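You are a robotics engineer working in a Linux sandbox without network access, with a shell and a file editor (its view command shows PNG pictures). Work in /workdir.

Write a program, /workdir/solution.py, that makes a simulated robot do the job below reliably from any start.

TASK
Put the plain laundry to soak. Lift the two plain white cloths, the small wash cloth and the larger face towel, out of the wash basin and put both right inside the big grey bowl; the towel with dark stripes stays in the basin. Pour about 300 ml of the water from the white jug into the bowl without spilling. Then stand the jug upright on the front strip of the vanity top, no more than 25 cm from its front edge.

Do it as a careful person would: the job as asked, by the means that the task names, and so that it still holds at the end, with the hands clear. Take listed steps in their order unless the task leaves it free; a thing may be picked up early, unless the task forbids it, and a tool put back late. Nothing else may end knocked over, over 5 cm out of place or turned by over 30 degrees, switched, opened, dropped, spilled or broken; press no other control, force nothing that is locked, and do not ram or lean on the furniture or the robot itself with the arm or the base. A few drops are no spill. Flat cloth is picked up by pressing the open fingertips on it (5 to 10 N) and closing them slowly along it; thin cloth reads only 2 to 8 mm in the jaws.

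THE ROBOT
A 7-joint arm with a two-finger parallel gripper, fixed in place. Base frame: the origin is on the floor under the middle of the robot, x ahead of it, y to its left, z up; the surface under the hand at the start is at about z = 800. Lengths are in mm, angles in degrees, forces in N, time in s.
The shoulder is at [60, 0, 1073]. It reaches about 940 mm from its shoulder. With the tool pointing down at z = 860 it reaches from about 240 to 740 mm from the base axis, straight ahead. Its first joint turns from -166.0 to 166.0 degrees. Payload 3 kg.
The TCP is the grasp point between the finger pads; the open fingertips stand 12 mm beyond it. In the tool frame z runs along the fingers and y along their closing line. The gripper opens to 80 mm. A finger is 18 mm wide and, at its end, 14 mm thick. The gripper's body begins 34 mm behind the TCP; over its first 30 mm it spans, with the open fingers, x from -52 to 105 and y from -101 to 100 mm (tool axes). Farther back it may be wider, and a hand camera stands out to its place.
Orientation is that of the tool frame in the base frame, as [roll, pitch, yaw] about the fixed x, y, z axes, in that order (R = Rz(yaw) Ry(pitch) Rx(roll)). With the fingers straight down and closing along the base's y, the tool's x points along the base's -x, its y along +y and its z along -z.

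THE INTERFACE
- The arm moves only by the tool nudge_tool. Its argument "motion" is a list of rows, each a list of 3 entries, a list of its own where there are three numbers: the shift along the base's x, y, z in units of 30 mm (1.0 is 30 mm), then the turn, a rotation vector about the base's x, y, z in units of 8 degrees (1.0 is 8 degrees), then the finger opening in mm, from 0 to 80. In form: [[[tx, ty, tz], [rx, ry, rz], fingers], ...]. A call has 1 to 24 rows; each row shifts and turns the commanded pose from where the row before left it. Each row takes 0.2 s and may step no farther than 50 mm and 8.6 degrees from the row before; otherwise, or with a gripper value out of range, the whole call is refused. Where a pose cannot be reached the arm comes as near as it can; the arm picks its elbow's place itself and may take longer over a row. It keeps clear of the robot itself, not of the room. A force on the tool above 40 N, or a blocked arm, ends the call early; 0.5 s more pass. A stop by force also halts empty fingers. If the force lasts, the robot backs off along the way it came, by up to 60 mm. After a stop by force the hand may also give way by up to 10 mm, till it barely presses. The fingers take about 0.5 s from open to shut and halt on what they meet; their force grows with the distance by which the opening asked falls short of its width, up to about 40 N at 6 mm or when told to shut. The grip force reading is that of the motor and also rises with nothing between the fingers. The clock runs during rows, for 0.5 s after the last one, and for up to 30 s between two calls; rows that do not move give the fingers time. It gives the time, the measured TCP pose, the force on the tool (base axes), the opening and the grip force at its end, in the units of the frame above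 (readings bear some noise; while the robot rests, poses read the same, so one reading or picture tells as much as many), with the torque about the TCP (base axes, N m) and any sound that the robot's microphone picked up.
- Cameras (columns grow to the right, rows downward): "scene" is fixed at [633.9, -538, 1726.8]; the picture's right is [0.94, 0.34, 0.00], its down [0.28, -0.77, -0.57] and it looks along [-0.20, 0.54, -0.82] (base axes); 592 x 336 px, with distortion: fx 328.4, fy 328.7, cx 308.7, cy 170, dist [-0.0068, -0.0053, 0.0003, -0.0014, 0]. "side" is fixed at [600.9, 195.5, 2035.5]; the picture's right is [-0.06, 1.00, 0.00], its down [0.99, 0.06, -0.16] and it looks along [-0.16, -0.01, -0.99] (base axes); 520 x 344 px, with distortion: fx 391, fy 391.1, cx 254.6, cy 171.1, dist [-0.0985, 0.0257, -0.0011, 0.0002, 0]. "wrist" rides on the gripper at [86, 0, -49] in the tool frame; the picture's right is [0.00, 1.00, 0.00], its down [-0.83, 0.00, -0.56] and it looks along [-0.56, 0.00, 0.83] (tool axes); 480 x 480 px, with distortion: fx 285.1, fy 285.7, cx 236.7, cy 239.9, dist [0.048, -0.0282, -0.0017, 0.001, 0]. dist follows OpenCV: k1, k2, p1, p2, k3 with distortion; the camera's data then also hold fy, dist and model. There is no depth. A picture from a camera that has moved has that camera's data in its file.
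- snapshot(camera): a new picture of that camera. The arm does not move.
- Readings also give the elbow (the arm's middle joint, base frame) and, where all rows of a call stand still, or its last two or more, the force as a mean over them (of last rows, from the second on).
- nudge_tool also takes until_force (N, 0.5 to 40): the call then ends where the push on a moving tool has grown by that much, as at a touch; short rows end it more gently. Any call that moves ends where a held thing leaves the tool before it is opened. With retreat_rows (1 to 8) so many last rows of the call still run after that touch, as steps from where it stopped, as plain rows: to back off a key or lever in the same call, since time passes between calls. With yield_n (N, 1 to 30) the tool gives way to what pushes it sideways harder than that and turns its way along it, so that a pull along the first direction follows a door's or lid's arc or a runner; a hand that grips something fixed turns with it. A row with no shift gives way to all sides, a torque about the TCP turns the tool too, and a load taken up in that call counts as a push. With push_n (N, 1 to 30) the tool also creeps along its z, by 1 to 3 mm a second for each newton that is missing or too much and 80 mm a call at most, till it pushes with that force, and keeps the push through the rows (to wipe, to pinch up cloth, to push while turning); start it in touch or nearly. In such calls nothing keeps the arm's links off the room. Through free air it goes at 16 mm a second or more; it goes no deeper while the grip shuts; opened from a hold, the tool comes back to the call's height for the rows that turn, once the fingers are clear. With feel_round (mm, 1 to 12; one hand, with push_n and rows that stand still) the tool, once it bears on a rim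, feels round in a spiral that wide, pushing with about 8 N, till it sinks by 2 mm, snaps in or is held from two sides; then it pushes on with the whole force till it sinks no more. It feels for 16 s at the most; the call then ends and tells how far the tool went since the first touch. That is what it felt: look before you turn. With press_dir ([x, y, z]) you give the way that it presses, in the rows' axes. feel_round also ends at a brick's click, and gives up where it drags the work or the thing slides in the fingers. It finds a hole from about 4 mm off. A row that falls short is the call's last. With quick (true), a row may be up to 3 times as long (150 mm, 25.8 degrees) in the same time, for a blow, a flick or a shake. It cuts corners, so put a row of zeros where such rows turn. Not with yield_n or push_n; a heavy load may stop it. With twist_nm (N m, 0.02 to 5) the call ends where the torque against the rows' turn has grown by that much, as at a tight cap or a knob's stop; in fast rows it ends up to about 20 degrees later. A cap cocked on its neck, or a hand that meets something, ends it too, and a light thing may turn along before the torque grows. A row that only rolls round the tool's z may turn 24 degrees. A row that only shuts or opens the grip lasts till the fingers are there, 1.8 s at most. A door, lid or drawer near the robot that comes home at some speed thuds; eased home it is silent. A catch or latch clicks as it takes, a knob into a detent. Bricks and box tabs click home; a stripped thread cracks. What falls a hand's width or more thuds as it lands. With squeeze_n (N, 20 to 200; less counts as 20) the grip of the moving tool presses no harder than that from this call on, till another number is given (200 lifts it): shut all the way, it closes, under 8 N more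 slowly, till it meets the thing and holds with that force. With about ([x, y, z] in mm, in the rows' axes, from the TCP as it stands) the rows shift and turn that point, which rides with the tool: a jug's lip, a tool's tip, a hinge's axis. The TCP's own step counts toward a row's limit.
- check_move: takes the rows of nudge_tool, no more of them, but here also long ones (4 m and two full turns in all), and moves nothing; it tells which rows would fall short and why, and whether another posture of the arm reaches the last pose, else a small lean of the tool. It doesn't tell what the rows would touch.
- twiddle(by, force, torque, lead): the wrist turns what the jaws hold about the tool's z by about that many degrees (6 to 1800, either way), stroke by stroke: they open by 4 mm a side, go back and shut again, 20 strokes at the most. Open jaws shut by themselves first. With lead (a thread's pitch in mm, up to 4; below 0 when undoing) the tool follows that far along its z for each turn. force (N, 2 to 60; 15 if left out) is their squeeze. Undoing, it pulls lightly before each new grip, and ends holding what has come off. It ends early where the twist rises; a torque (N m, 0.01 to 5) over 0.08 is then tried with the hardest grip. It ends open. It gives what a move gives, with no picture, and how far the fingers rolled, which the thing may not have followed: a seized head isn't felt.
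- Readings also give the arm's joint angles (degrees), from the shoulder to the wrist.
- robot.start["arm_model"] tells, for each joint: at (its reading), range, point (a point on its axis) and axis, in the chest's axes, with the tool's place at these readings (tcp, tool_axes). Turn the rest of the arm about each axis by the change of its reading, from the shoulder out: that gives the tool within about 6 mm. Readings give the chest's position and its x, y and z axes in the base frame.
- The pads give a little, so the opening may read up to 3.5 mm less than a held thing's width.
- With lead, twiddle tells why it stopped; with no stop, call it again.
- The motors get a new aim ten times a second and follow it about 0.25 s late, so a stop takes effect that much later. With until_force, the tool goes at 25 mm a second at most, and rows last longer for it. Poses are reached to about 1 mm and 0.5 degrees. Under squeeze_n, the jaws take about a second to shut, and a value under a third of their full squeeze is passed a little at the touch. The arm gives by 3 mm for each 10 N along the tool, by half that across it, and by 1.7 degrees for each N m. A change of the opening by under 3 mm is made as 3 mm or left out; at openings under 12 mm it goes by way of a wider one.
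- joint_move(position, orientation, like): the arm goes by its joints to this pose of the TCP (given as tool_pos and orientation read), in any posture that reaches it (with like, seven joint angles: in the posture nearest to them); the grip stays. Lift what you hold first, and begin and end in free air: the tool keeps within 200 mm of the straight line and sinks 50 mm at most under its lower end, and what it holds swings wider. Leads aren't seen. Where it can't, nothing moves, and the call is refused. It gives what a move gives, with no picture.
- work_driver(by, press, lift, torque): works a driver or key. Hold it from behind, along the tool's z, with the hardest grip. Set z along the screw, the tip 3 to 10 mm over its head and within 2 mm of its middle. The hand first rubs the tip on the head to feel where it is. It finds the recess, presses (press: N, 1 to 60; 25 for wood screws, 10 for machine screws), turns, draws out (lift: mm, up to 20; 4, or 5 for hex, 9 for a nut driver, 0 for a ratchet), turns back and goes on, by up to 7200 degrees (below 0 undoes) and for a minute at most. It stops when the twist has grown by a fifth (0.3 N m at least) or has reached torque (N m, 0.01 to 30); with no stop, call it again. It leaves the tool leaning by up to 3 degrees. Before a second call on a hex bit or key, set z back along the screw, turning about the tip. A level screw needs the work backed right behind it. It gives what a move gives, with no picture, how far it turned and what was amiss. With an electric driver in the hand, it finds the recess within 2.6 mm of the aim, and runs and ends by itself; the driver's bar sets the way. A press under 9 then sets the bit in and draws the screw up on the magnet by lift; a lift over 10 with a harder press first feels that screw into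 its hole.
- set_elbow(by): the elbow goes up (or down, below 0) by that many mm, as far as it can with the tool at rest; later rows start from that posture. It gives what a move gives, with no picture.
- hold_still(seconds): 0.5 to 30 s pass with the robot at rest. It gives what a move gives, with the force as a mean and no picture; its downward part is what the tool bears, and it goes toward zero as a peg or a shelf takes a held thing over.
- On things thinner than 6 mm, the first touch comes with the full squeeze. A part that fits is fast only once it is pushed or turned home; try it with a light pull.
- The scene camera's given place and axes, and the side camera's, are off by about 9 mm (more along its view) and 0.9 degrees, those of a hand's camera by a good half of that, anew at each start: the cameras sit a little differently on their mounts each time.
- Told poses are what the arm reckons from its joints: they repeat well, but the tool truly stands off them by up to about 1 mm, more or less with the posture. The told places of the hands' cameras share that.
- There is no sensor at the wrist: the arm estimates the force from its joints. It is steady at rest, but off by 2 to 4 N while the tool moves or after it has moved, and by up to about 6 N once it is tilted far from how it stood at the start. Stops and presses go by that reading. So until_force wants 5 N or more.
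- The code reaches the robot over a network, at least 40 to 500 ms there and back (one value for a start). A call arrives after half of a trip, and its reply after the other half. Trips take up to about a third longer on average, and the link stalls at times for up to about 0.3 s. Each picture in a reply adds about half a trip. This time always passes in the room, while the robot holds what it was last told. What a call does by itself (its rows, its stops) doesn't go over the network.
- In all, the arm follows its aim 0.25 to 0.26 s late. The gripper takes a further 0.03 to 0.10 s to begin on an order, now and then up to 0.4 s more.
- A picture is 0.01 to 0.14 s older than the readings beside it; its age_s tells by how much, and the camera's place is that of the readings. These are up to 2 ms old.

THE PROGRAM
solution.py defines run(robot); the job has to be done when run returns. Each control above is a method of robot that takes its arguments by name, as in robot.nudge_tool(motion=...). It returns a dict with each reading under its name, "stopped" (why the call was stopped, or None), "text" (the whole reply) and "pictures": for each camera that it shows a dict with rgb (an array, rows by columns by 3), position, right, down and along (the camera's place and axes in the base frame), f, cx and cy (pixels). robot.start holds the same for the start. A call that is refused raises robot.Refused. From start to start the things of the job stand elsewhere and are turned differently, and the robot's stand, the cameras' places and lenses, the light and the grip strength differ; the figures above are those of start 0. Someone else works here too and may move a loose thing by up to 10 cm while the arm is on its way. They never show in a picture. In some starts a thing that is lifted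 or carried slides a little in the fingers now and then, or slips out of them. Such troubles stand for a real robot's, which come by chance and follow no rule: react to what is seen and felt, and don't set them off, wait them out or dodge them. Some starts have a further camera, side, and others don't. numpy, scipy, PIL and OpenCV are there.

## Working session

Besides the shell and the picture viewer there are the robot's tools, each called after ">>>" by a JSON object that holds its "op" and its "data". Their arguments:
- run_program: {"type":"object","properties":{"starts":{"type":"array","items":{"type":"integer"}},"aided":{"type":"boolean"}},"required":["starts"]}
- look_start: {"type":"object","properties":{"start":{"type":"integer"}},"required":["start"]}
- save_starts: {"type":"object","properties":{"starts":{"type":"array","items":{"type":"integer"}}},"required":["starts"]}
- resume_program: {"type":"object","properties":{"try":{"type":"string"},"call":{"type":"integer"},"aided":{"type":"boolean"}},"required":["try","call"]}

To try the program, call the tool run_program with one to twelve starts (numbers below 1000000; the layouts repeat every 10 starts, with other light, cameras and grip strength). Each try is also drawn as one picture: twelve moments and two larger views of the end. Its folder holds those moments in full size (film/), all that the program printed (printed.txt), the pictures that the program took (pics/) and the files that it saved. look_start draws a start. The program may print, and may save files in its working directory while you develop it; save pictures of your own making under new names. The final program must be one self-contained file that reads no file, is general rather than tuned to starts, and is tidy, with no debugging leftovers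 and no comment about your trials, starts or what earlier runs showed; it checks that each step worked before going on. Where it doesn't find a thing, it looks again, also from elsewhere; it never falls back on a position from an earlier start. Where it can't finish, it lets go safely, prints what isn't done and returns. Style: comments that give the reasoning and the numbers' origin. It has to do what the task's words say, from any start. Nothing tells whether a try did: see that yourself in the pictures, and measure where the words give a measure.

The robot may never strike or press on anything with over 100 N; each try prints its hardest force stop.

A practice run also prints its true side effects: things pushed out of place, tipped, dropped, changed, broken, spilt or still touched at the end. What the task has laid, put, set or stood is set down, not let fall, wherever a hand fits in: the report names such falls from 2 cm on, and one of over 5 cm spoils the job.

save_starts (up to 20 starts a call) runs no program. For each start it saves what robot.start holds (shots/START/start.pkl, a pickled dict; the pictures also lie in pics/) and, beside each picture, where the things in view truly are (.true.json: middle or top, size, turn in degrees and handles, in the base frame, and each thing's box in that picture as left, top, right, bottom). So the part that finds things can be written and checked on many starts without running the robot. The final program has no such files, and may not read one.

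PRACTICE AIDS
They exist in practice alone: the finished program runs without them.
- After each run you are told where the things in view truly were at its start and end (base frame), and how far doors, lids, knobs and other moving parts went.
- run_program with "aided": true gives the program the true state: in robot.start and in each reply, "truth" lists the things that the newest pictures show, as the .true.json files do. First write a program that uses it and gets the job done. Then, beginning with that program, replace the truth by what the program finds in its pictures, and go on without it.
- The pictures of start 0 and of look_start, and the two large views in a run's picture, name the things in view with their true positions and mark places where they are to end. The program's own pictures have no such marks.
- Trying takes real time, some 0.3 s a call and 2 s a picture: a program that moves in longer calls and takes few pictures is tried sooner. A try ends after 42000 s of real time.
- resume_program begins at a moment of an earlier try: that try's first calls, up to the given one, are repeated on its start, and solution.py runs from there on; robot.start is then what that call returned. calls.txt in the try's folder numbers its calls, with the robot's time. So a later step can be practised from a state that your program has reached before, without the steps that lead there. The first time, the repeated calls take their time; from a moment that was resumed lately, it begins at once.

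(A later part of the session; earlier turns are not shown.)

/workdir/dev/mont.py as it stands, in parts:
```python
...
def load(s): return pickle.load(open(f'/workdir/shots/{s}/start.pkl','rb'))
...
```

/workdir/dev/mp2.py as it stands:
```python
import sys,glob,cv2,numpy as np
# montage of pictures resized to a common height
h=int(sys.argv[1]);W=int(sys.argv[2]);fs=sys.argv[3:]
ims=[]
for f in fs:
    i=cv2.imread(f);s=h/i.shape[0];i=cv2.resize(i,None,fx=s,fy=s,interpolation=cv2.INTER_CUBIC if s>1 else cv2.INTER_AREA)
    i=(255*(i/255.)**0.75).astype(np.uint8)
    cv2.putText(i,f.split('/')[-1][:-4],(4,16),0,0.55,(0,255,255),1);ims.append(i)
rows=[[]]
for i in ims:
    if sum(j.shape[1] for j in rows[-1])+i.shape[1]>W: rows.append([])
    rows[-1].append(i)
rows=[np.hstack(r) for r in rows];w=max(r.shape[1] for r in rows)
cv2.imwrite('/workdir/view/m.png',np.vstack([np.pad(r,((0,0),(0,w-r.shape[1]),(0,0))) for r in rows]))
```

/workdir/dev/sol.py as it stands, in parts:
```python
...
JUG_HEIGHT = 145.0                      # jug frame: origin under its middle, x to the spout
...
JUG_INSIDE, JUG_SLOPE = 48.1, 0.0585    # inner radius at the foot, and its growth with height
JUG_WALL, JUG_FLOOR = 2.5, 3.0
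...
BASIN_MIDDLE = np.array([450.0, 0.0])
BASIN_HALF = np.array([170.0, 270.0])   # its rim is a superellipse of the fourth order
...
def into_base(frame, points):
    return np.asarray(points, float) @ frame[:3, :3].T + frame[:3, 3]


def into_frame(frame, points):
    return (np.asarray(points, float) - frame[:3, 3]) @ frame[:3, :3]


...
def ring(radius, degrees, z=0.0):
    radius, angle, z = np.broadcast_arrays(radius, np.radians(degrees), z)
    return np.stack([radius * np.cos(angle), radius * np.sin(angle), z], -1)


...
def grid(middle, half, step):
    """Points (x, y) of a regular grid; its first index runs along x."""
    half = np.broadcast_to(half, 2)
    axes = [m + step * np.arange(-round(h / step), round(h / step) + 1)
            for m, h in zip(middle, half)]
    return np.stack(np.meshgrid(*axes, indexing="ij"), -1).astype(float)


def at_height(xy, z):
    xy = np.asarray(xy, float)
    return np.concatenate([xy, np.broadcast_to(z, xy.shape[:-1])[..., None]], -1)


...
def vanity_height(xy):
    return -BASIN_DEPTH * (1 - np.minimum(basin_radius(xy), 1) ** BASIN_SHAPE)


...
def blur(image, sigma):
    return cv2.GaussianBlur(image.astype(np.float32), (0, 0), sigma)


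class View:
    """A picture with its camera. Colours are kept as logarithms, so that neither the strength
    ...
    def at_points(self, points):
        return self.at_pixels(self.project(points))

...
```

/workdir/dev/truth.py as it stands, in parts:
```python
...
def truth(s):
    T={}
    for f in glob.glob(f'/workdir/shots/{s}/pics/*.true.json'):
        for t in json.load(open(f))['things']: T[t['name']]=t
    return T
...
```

View /workdir/view/m.png

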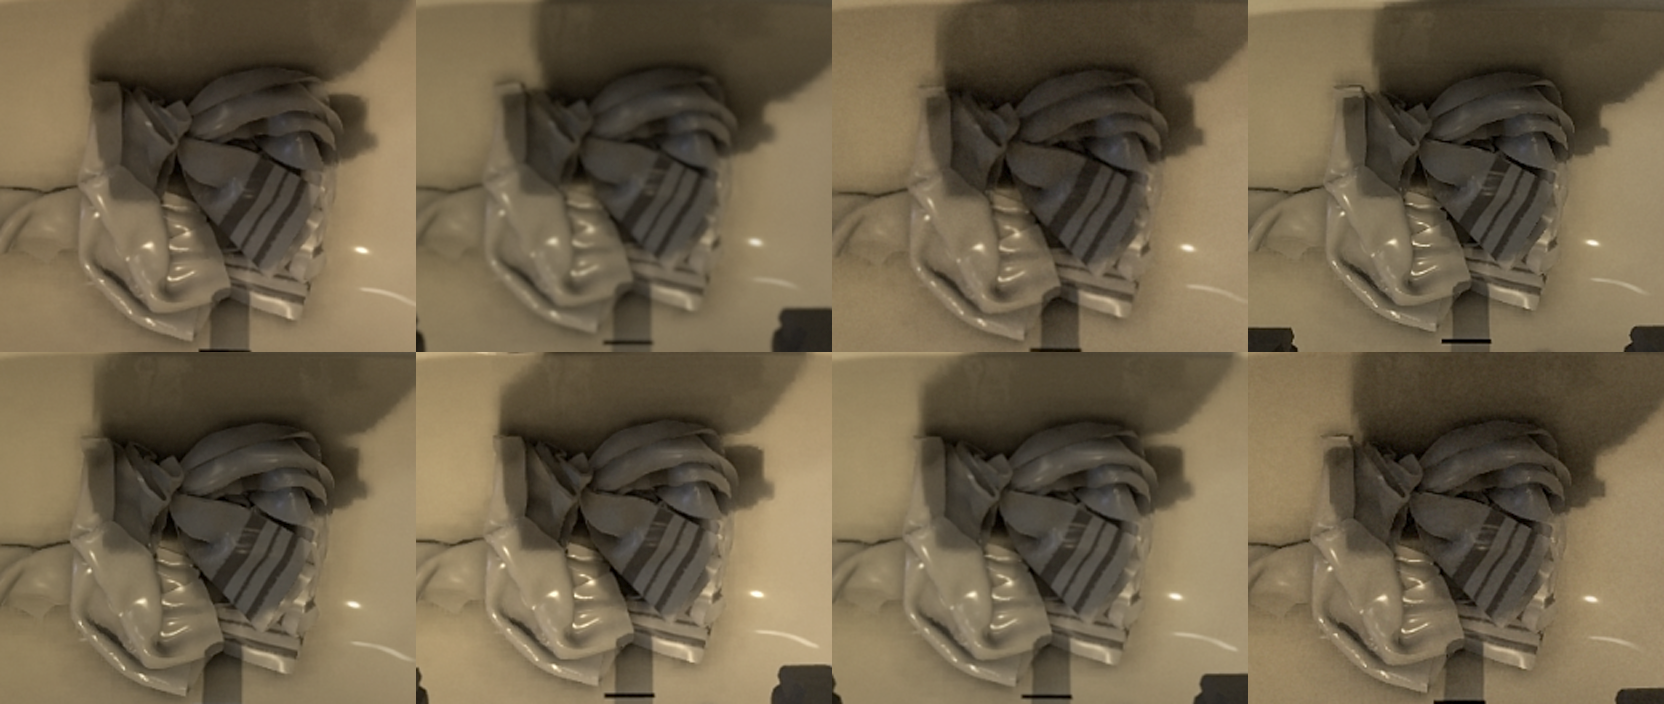

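```bash
cd /workdir && python - <<'E'
import sys; sys.path.insert(0,'dev')
from truth import *
T=truth(0)
for n in T:
    if 'towel' in n or 'cloth' in n: print(n,{k:v for k,v in T[n].items() if k not in('box',)})
E
cat > dev/c1.py <<'E'
import sys; sys.path.insert(0,'/workdir/dev')
from sol import *; import pickle,time,itertools
CELL=3.0
def relief(views, frame, xy, floor, lifts):
    scores=[]
    for lift in lifts:
        pts=into_base(frame,at_height(xy,floor+lift))
        det=[]
        for v in views:
            c,seen=v.at_points(pts); g=c.mean(-1); g=blur(g,0.6)
            d=np.stack(np.gradient(g),-1)*seen[...,None]
            d=d/np.sqrt((d*d).sum(-1,keepdims=True)+0.03**2)
            det.append(d)
        n=len(views);S=sum(det)
        agree=((S*S).sum(-1)-sum((d*d).sum(-1) for d in det))/(n*(n-1))
        scores.append(blur(agree,2.0))
    scores=np.array(scores)
    return lifts[scores.argmax(0)],scores.max(0),scores
if __name__=='__main__':
  out=[]
  for s in [0,1,2,9]:
    d=pickle.load(open(f'/workdir/runs/006_start{s}/basin.pkl','rb'))
    views=[View(p,d['mount'],True) for p in d['pics'][5:]]
    xy=grid(BASIN_MIDDLE,BASIN_HALF+10,CELL);t=time.time();lifts=np.arange(-6,90,3.)
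    h,c,sc=relief(views,d['vanity'],xy,vanity_height(xy),lifts);print(time.time()-t)
    pts=into_base(d['vanity'],at_height(xy,vanity_height(xy)+ndimage.median_filter(h*(c>0.08),7)))
    im=np.exp(np.median([v.at_points(pts)[0] for v in views],0))[...,::-1]
    a=np.clip(im*1.4,0,255).astype(np.uint8)
    b=cv2.applyColorMap(np.clip(h*3,0,255).astype(np.uint8),cv2.COLORMAP_JET)*(c>0.06)[...,None]
    e=cv2.applyColorMap(np.clip(c*400,0,255).astype(np.uint8),cv2.COLORMAP_JET)
    out.append(np.hstack([a,b.astype(np.uint8),e]))
  cv2.imwrite('/workdir/view/m.png',cv2.resize(np.vstack(out),None,fx=2.4,fy=2.4,interpolation=cv2.INTER_NEAREST))
E
python dev/c1.py
```

```text
small wash cloth {'name': 'small wash cloth', 'centre': [757.0, 257.0, 716.0], 'corners': [[803.0, 363.0, 704.0], [743.0, 369.0, 687.0], [706.0, 154.0, 755.0], [754.0, 152.0, 760.0]], 'top_z': 782.0, 'own_corners': [[728.0, 151.0, 759.0], [799.0, 206.0, 723.0], [744.0, 366.0, 695.0], [779.0, 371.0, 694.0]], 'lies_open': 0.26}
white face towel {'name': 'white face towel', 'centre': [745.0, 305.0, 723.0], 'corners': [[835.0, 285.0, 741.0], [832.0, 390.0, 728.0], [623.0, 344.0, 712.0], [607.0, 256.0, 713.0]], 'top_z': 775.0, 'own_corners': [[851.0, 358.0, 757.0], [753.0, 374.0, 707.0], [608.0, 283.0, 720.0], [623.0, 344.0, 712.0]], 'lies_open': 0.21}
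0.3203914165496826
0.3486359119415283
0.34857630729675293
0.3492112159729004
```

View /workdir/view/m.png

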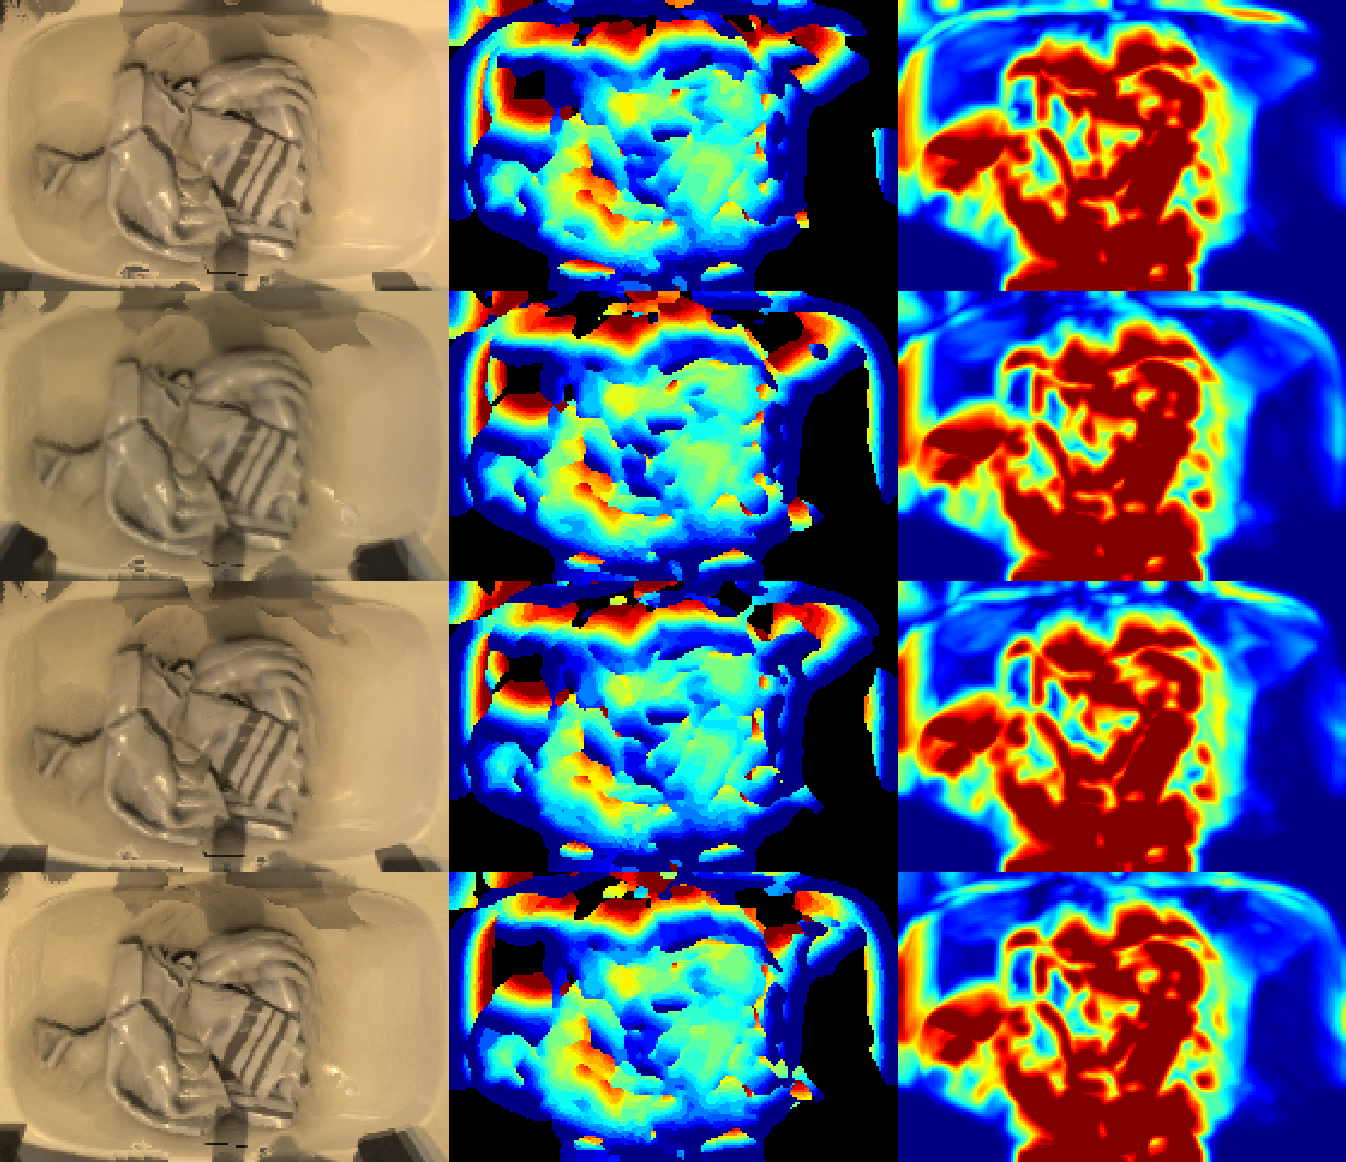

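```bash
cd /workdir && cat > dev/c2.py <<'E'
import sys; sys.path.insert(0,'/workdir/dev')
from sol import *; import pickle,time,itertools
CELL=2.5
def relief(views, ground, highest):
    eye=np.mean([v.place for v in views],0)
    rays=(eye-ground)/(eye-ground)[...,2:]
    lifts=np.arange(-6,highest,3.)
    scores=[]
    for lift in lifts:
        det=[]
        for v in views:
            c,seen=v.at_points(ground+lift*rays); g=blur(c.mean(-1),0.7)
            d=np.stack(np.gradient(g),-1)*seen[...,None]
            det.append(d/np.sqrt((d*d).sum(-1,keepdims=True)+0.02**2))
        n=len(views);S=sum(det)
        agree=((S*S).sum(-1)-sum((d*d).sum(-1) for d in det))/(n*(n-1))
        scores.append(blur(agree,2.0))
    scores=np.array(scores)
    lift=ndimage.median_filter(lifts[scores.argmax(0)],3)
    return ground+lift[...,None]*rays,scores.max(0),scores.max(0)-np.median(scores,0)
def stripes(light):
    best=np.full(light.shape,-9.0)
    for period in (15,17.5,20):
      for a in np.arange(0,180,10):
        across,along=ring(1/CELL,a)[:2],ring(1/CELL,a+90)[:2]
        def at(u,v):
            s=u*period*across+v*along
            return cv2.warpAffine(light,np.float32([[1,0,s[1]],[0,1,s[0]]]),light.shape[::-1],borderMode=cv2.BORDER_REPLICATE)
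        sc=[]
        for v in(-12,-6,0,6,12):
            p=[at(u,v) for u in(-1,-.5,0,.5,1)]
            sc.append(np.min([p[1]-p[0],p[1]-p[2],p[3]-p[2],p[3]-p[4]],0))
        best=np.maximum(best,np.min(sc,0))
    return best
if __name__=='__main__':
  out=[]
  for s in [0,1,2,9]:
    d=pickle.load(open(f'/workdir/runs/006_start{s}/basin.pkl','rb'))
    views=[View(p,d['mount'],True) for p in d['pics'][5:]]
    xy=grid(BASIN_MIDDLE,BASIN_HALF+10,CELL);t=time.time()
    P,c,pk=relief(views,into_base(d['vanity'],at_height(xy,vanity_height(xy))),100)
    L=into_frame(d['vanity'],P);th=L[...,2]-vanity_height(L[...,:2]);ok=(pk>0.12)
    ij=np.round((L[...,:2]-xy[0,0])/CELL).astype(int);ok&=(ij>=0).all(-1)&(ij<xy.shape[:2]).all(-1)
    H=np.full(xy.shape[:2],-99.);np.maximum.at(H,tuple(ij[ok].T),th[ok])
    Hs=ndimage.median_filter(ndimage.grey_closing(np.maximum(H,0),5),5)
    pts=into_base(d['vanity'],at_height(xy,vanity_height(xy)+blur(Hs,4)))
    col=np.median([v.at_points(pts)[0] for v in views],0)
    st=np.median([stripes(v.at_points(pts)[0].mean(-1)) for v in views],0);print(time.time()-t,st.max())
    a=np.clip(np.exp(col)[...,::-1]*1.4,0,255).astype(np.uint8)
    jet=lambda x:cv2.applyColorMap(np.clip(x,0,255).astype(np.uint8),cv2.COLORMAP_JET)
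    out.append(np.hstack([a,jet(H*3)*(H>-99)[...,None],jet(Hs*3),jet(st*500)]).astype(np.uint8))
  cv2.imwrite('/workdir/view/m.png',cv2.resize(np.vstack(out),None,fx=1.8,fy=1.8,interpolation=cv2.INTER_NEAREST))
E
python dev/c2.py
```

```text
1.3786098957061768 0.3787801265716553
1.369685173034668 0.3114837408065796
1.3227102756500244 0.357793927192688
1.287888526916504 0.4444674253463745
```

View /workdir/view/m.png

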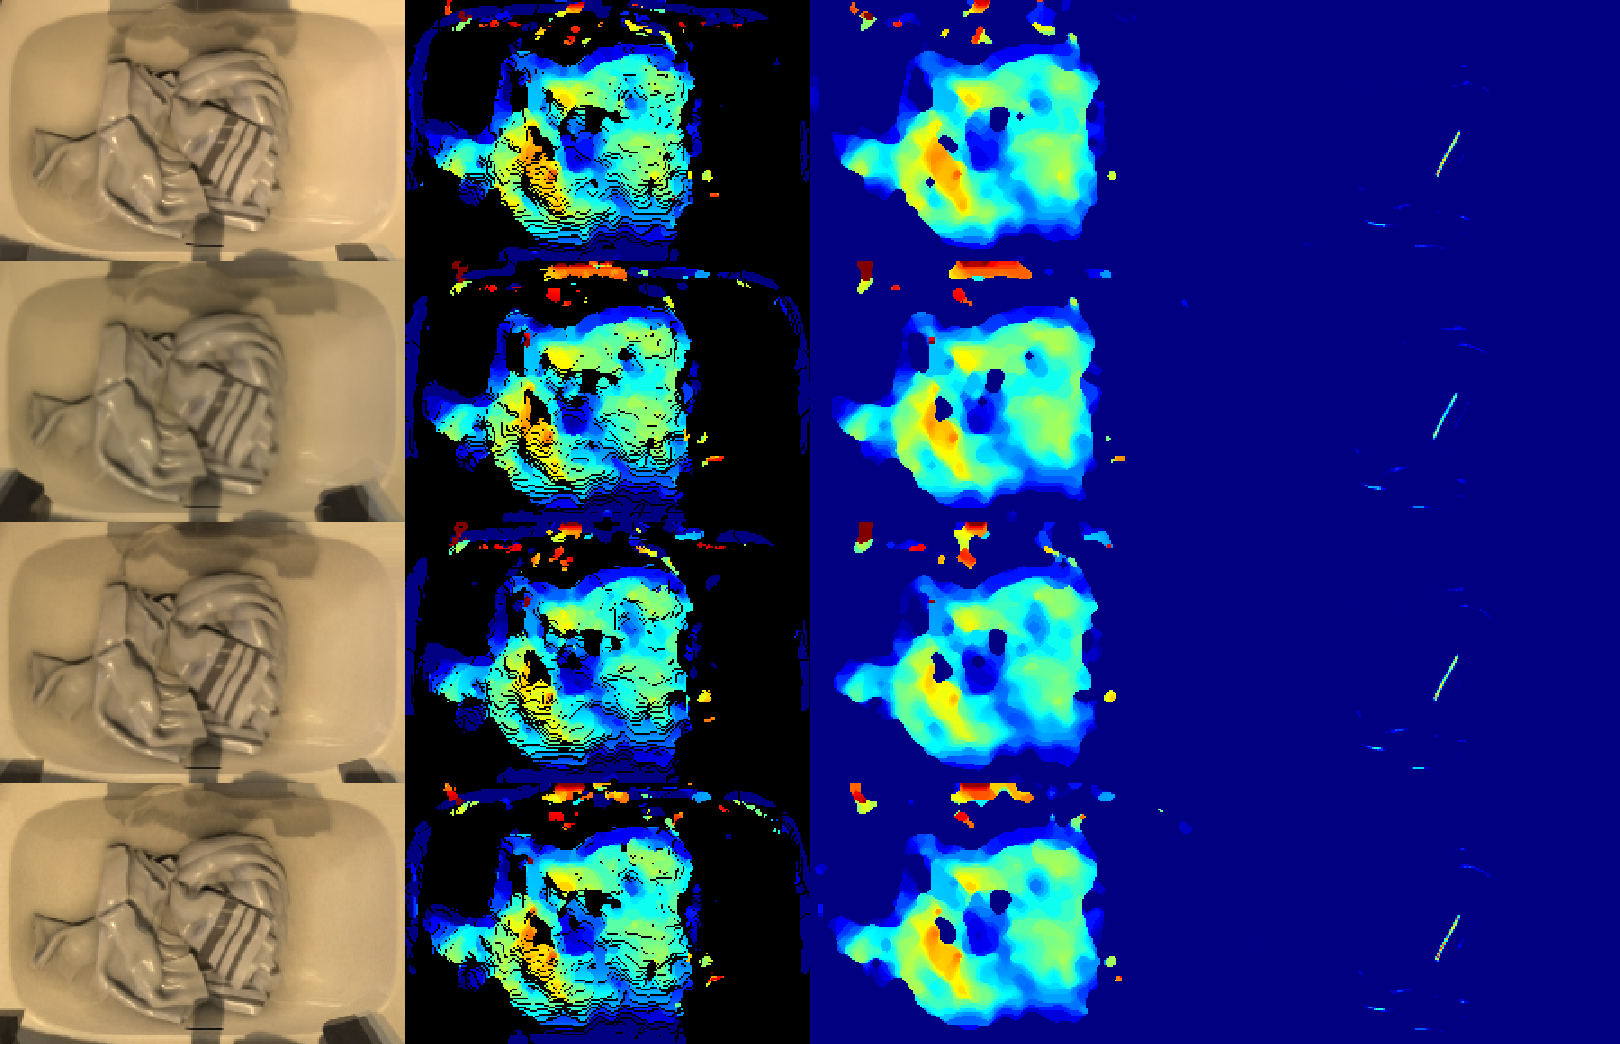

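```bash
cd /workdir && python dev/mp2.py 380 1560 runs/005_start0/pics/{075,088,107,119}_wrist.png runs/003_start0/pics/{015,021,028,032}_wrist.png; cat runs/005_start0/calls.txt | tail -62 | cut -c1-110 | head -8; ls runs/005_start0/pics/*wrist.png | tail -14
```

```text
45 90.5 s nudge_tool
46 95.4 s nudge_tool
47 97.6 s nudge_tool
48 99.3 s nudge_tool
49 100.4 s nudge_tool
50 102.2 s nudge_tool
51 103.5 s nudge_tool
52 103.8 s snapshot
runs/005_start0/pics/034_wrist.png
runs/005_start0/pics/036_wrist.png
runs/005_start0/pics/044_wrist.png
runs/005_start0/pics/056_wrist.png
runs/005_start0/pics/066_wrist.png
runs/005_start0/pics/068_wrist.png
runs/005_start0/pics/075_wrist.png
runs/005_start0/pics/088_wrist.png
runs/005_start0/pics/098_wrist.png
runs/005_start0/pics/100_wrist.png
runs/005_start0/pics/107_wrist.png
runs/005_start0/pics/119_wrist.png
runs/005_start0/pics/128_wrist.png
runs/005_start0/pics/130_wrist.png
```

View /workdir/view/m.png

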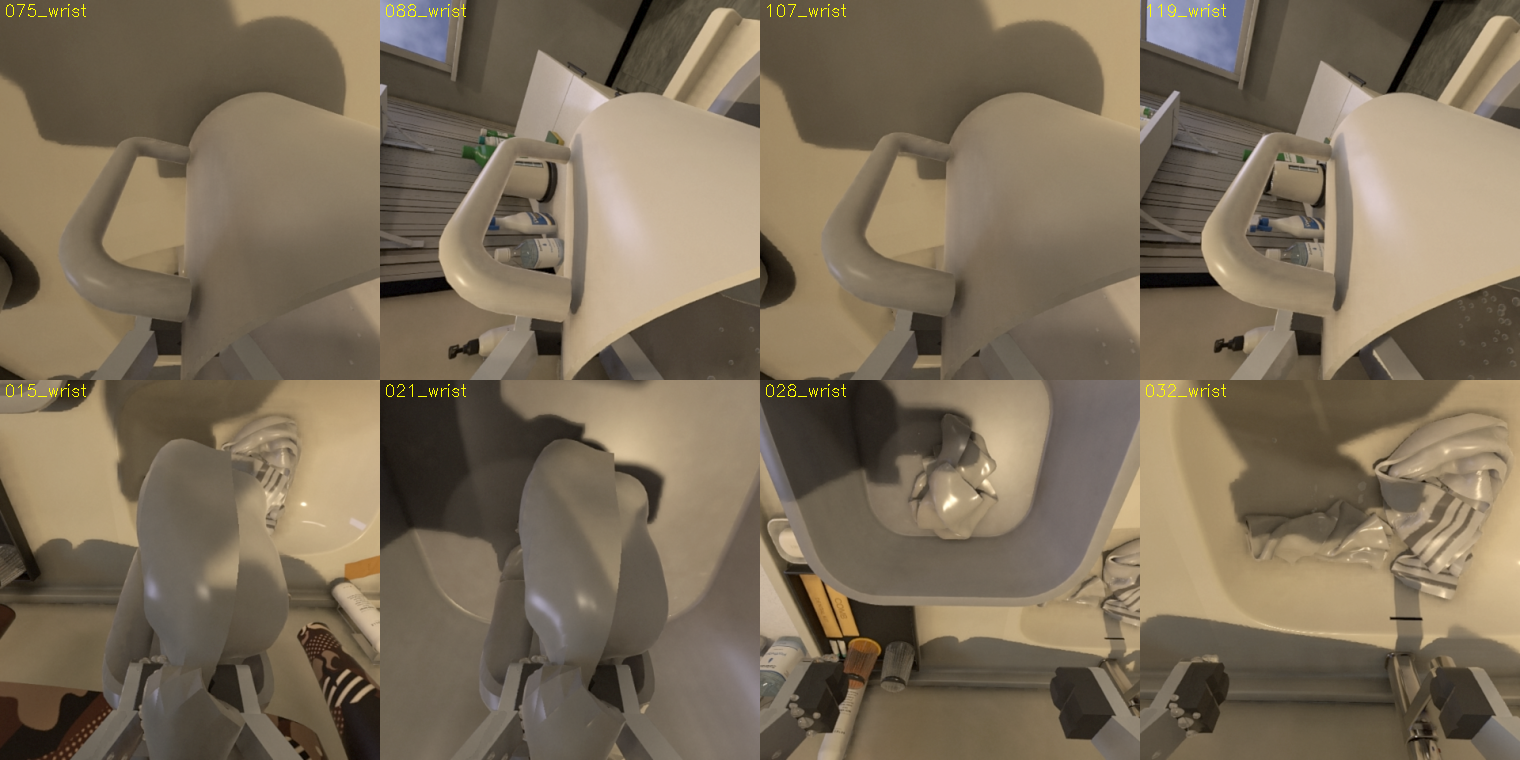

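```bash
cd /workdir && cat > dev/p1.py <<'E'
import sys; sys.path.insert(0,'/workdir/dev')
from sol import *
def kept(tilt,crest,lip=(68,145)):
    z=np.arange(JUG_FLOOR+0.25,JUG_HEIGHT,0.5); r=JUG_INSIDE+JUG_SLOPE*z
    t=np.radians(tilt)
    x=lip[0]-((lip[1]-z)*np.cos(t)+crest)/np.sin(t)
    a=np.arccos(np.clip(x/r,-1,1))
    return (r*r*(a-np.sin(a)*np.cos(a))).sum()*0.5/1000
for c in(0,2,4,6,8): print(c,[round(kept(t+0.8,c)) for t in(57.9,64.4,70.4,76.2)])
print([343,208,132,66])
E
python dev/p1.py; grep -n "nudge" runs/005_start0/printed.txt | cut -c1-150 | sed -n '8,40p'
```

```text
0 [296, 169, 78, 18]
2 [321, 189, 92, 26]
4 [346, 210, 108, 36]
6 [372, 233, 126, 48]
8 [400, 256, 146, 62]
[343, 208, 132, 66]
10:  nudge 7 t 16.8 real 4.7 [411.0, 324.2, 1108.0] [176.5, -0.2, 161.1] F [-0.4, -1.5, -6.0] [-0.17, -0.01, 0.0] w 4.6 40.0 None Q [32.5, -15.4, 8.9,
11:  nudge 21 t 21.8 real 9.1 [459.0, -182.2, 1101.4] [176.4, 0.3, -158.2] F [-1.5, -0.4, -4.6] [-0.27, -0.4, 0.11] w 4.6 39.9 None Q [19.0, -25.1, -4
12:  nudge 11 t 25.1 real 25.7 [459.7, -157.9, 1139.2] [-141.8, -15.3, -163.9] F [-0.9, 0.1, -5.0] [-0.22, -0.83, -0.14] w 4.6 40.3 None Q [12.9, -26.
13:  nudge 14 t 28.8 real 113.4 [459.5, -139.0, 1130.8] [-127.6, -18.7, -167.9] F [-1.6, 0.2, -4.2] [-0.06, -0.82, 0.07] w 4.6 39.7 None Q [12.5, -23.
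16:  nudge 18 t 39.5 real 389.8 [459.6, -181.4, 1101.3] [177.1, -0.1, -157.9] F [-1.9, -0.5, -3.4] [-0.17, -0.45, 0.03] w 4.6 40.3 None Q [19.6, -25.3
17:  nudge 21 t 44.5 real 299.6 [410.3, 325.0, 1107.1] [176.0, -0.2, 161.0] F [-0.6, -2.0, -3.5] [-0.07, -0.12, 0.11] w 4.4 39.4 None Q [31.8, -15.6, 
18:  nudge 7 t 46.7 real 132.8 [410.1, 323.9, 940.3] [176.3, 0.3, 161.0] F [-0.9, -0.2, -4.8] [-0.29, -0.27, -0.01] w 4.2 40.1 None Q [31.0, -1.6, 11.
19:  nudge 1 t 48.3 real 96.3 [411.5, 324.0, 930.9] [176.1, 0.1, 161.0] F [-0.6, -1.4, -3.0] [-0.16, -0.12, 0.08] w 4.4 40.1 stopped in row 1: the for
20:  nudge 1 t 49.4 real 68.2 [410.9, 324.4, 931.4] [176.6, 0.1, 161.0] F [-0.7, -1.4, -0.1] [0.07, -0.27, -0.07] w 30.4 0.0 None Q [30.9, -0.3, 11.6,
21:  nudge 5 t 51.2 real 100.7 [410.6, 323.9, 1017.8] [176.6, 0.1, 160.9] F [-0.5, -0.9, -1.8] [0.09, -0.31, -0.05] w 30.4 0.1 None Q [30.7, -9.8, 11.
22:  nudge 2 t 52.4 real 68.4 [398.2, 390.9, 1054.6] [179.8, -6.2, 159.9] F [-0.9, -0.2, -0.1] [0.02, -0.23, -0.1] w 30.4 0.1 None Q [32.8, -3.2, 14.3
23:  nudge 12 t 55.9 real 191.3 [412.6, 349.4, 1054.8] [179.9, -6.2, -119.9] F [-0.8, -0.7, -0.9] [-0.15, -0.13, 0.05] w 30.4 0.2 None Q [32.8, -4.5, 
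25:  nudge 11 t 59.3 real 187.6 [414.8, 322.0, 1018.2] [176.9, -0.2, 165.0] F [-1.0, -2.2, 0.1] [0.03, -0.28, 0.04] w 30.4 0.1 None Q [27.2, -9.4, 14.
26:  nudge 2 t 60.5 real 71.3 [415.5, 321.6, 968.2] [176.5, 0.2, 165.2] F [-1.1, -1.4, 0.4] [0.04, -0.26, 0.13] w 30.4 0.1 None Q [26.9, -4.6, 14.9, 1
27:  nudge 3 t 61.9 real 81.4 [415.4, 321.5, 927.5] [176.3, 0.0, 164.9] F [-0.3, -1.0, -0.3] [0.11, -0.11, -0.14] w 30.4 0.3 None Q [26.7, 0.4, 15.1, 
28:  nudge 1 t 63.0 real 70.8 [415.1, 321.5, 928.0] [176.1, 0.1, 164.8] F [0.5, 0.1, 0.1] [0.15, -0.11, -0.18] w 4.8 40.0 None Q [26.7, 0.3, 15.1, 143
29:  nudge 3 t 64.4 real 75.9 [414.4, 321.5, 947.9] [176.9, -0.4, 164.9] F [-0.8, -1.9, -4.8] [-0.06, -0.05, 0.01] w 4.6 39.7 None Q [26.7, -2.0, 15.1
31:  nudge 7 t 67.0 real 126.9 [416.0, 321.4, 1108.7] [176.3, -0.2, 164.9] F [-0.4, -1.1, -4.9] [-0.27, -0.13, -0.03] w 4.6 39.6 None Q [26.3, -15.4, 
32:  nudge 21 t 71.9 real 268.8 [460.0, -180.7, 1101.8] [176.7, 0.8, -157.8] F [-1.1, -1.0, -5.3] [-0.39, -0.18, 0.08] w 4.6 39.2 None Q [14.1, -23.8,
33:  nudge 11 t 74.9 real 161.4 [459.4, -158.7, 1138.8] [-142.2, -15.5, -163.9] F [-1.9, -0.2, -5.0] [-0.15, -0.74, 0.17] w 4.6 40.0 None Q [7.1, -26.
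34:  nudge 20 t 79.7 real 361.4 [459.5, -127.5, 1124.3] [-120.8, -19.8, -170.1] F [-0.6, -0.5, -2.9] [-0.12, -0.78, -0.14] w 4.6 40.3 None Q [6.9, -21
48:  nudge 18 t 90.5 real 298.7 [459.8, -181.7, 1102.4] [176.6, 0.1, -158.3] F [-0.7, -1.2, -2.5] [-0.29, -0.29, 0.18] w 4.6 40.5 None Q [13.8, -23.4,
49:  nudge 21 t 95.4 real 213.9 [415.0, 322.7, 1109.1] [176.6, -0.4, 165.0] F [-0.1, -0.9, -3.3] [0.01, -0.25, -0.13] w 4.6 39.9 None Q [26.4, -15.2, 
50:  nudge 7 t 97.6 real 6.1 [414.7, 322.0, 939.2] [176.5, 0.4, 165.0] F [-0.1, -2.3, -3.1] [-0.06, -0.11, -0.05] w 4.6 40.2 None Q [25.8, -1.1, 16.2,
51:  nudge 1 t 99.3 real 3.2 [415.6, 322.0, 928.1] [175.9, 0.1, 165.1] F [-0.5, -1.8, -2.2] [-0.05, -0.17, 0.09] w 4.6 40.2 stopped in row 1: the forc
52:  nudge 1 t 100.4 real 1.6 [415.6, 322.1, 928.2] [176.0, 0.1, 165.1] F [-0.4, -1.6, -0.4] [0.07, -0.18, 0.05] w 29.6 0.1 None Q [25.7, 0.3, 16.2, 1
53:  nudge 5 t 102.2 real 1.9 [414.2, 321.4, 1018.2] [176.6, 0.0, 165.1] F [-0.8, -0.7, -0.3] [-0.09, -0.27, 0.06] w 29.6 0.0 None Q [25.7, -9.7, 15.8
54:  nudge 2 t 103.5 real 2.5 [399.9, 388.3, 1054.9] [-179.8, -6.1, 159.8] F [-0.7, -1.1, 0.1] [0.03, -0.27, -0.02] w 29.6 0.0 None Q [27.6, -3.1, 19.
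55:  nudge 12 t 107.1 real 3.4 [414.9, 348.4, 1055.0] [179.9, -6.3, -119.8] F [-1.7, -0.1, 0.0] [-0.14, -0.25, 0.02] w 29.6 0.2 None Q [28.0, -4.4, 16
57:  nudge 11 t 110.5 real 3.4 [415.7, 320.8, 1017.6] [176.4, 0.1, 165.7] F [-0.8, -1.2, 0.1] [-0.08, -0.27, -0.04] w 29.6 0.0 None Q [22.7, -9.8, 18.
58:  nudge 2 t 111.7 real 2.1 [416.5, 321.0, 967.7] [176.7, -0.1, 165.9] F [0.2, -1.4, -0.3] [-0.11, -0.12, 0.13] w 29.6 0.1 None Q [22.4, -4.4, 19.2,
59:  nudge 3 t 113.0 real 1.6 [415.0, 320.5, 928.3] [176.7, -0.1, 166.0] F [-1.0, -1.8, 0.7] [0.17, -0.19, 0.07] w 29.6 0.1 None Q [22.3, 0.4, 19.4, 1
60:  nudge 1 t 114.2 real 1.6 [415.3, 320.7, 928.3] [176.3, -0.1, 166.4] F [-0.6, -1.3, 0.7] [0.17, -0.29, 0.11] w 4.8 39.8 None Q [22.3, 0.3, 19.4, 1
```

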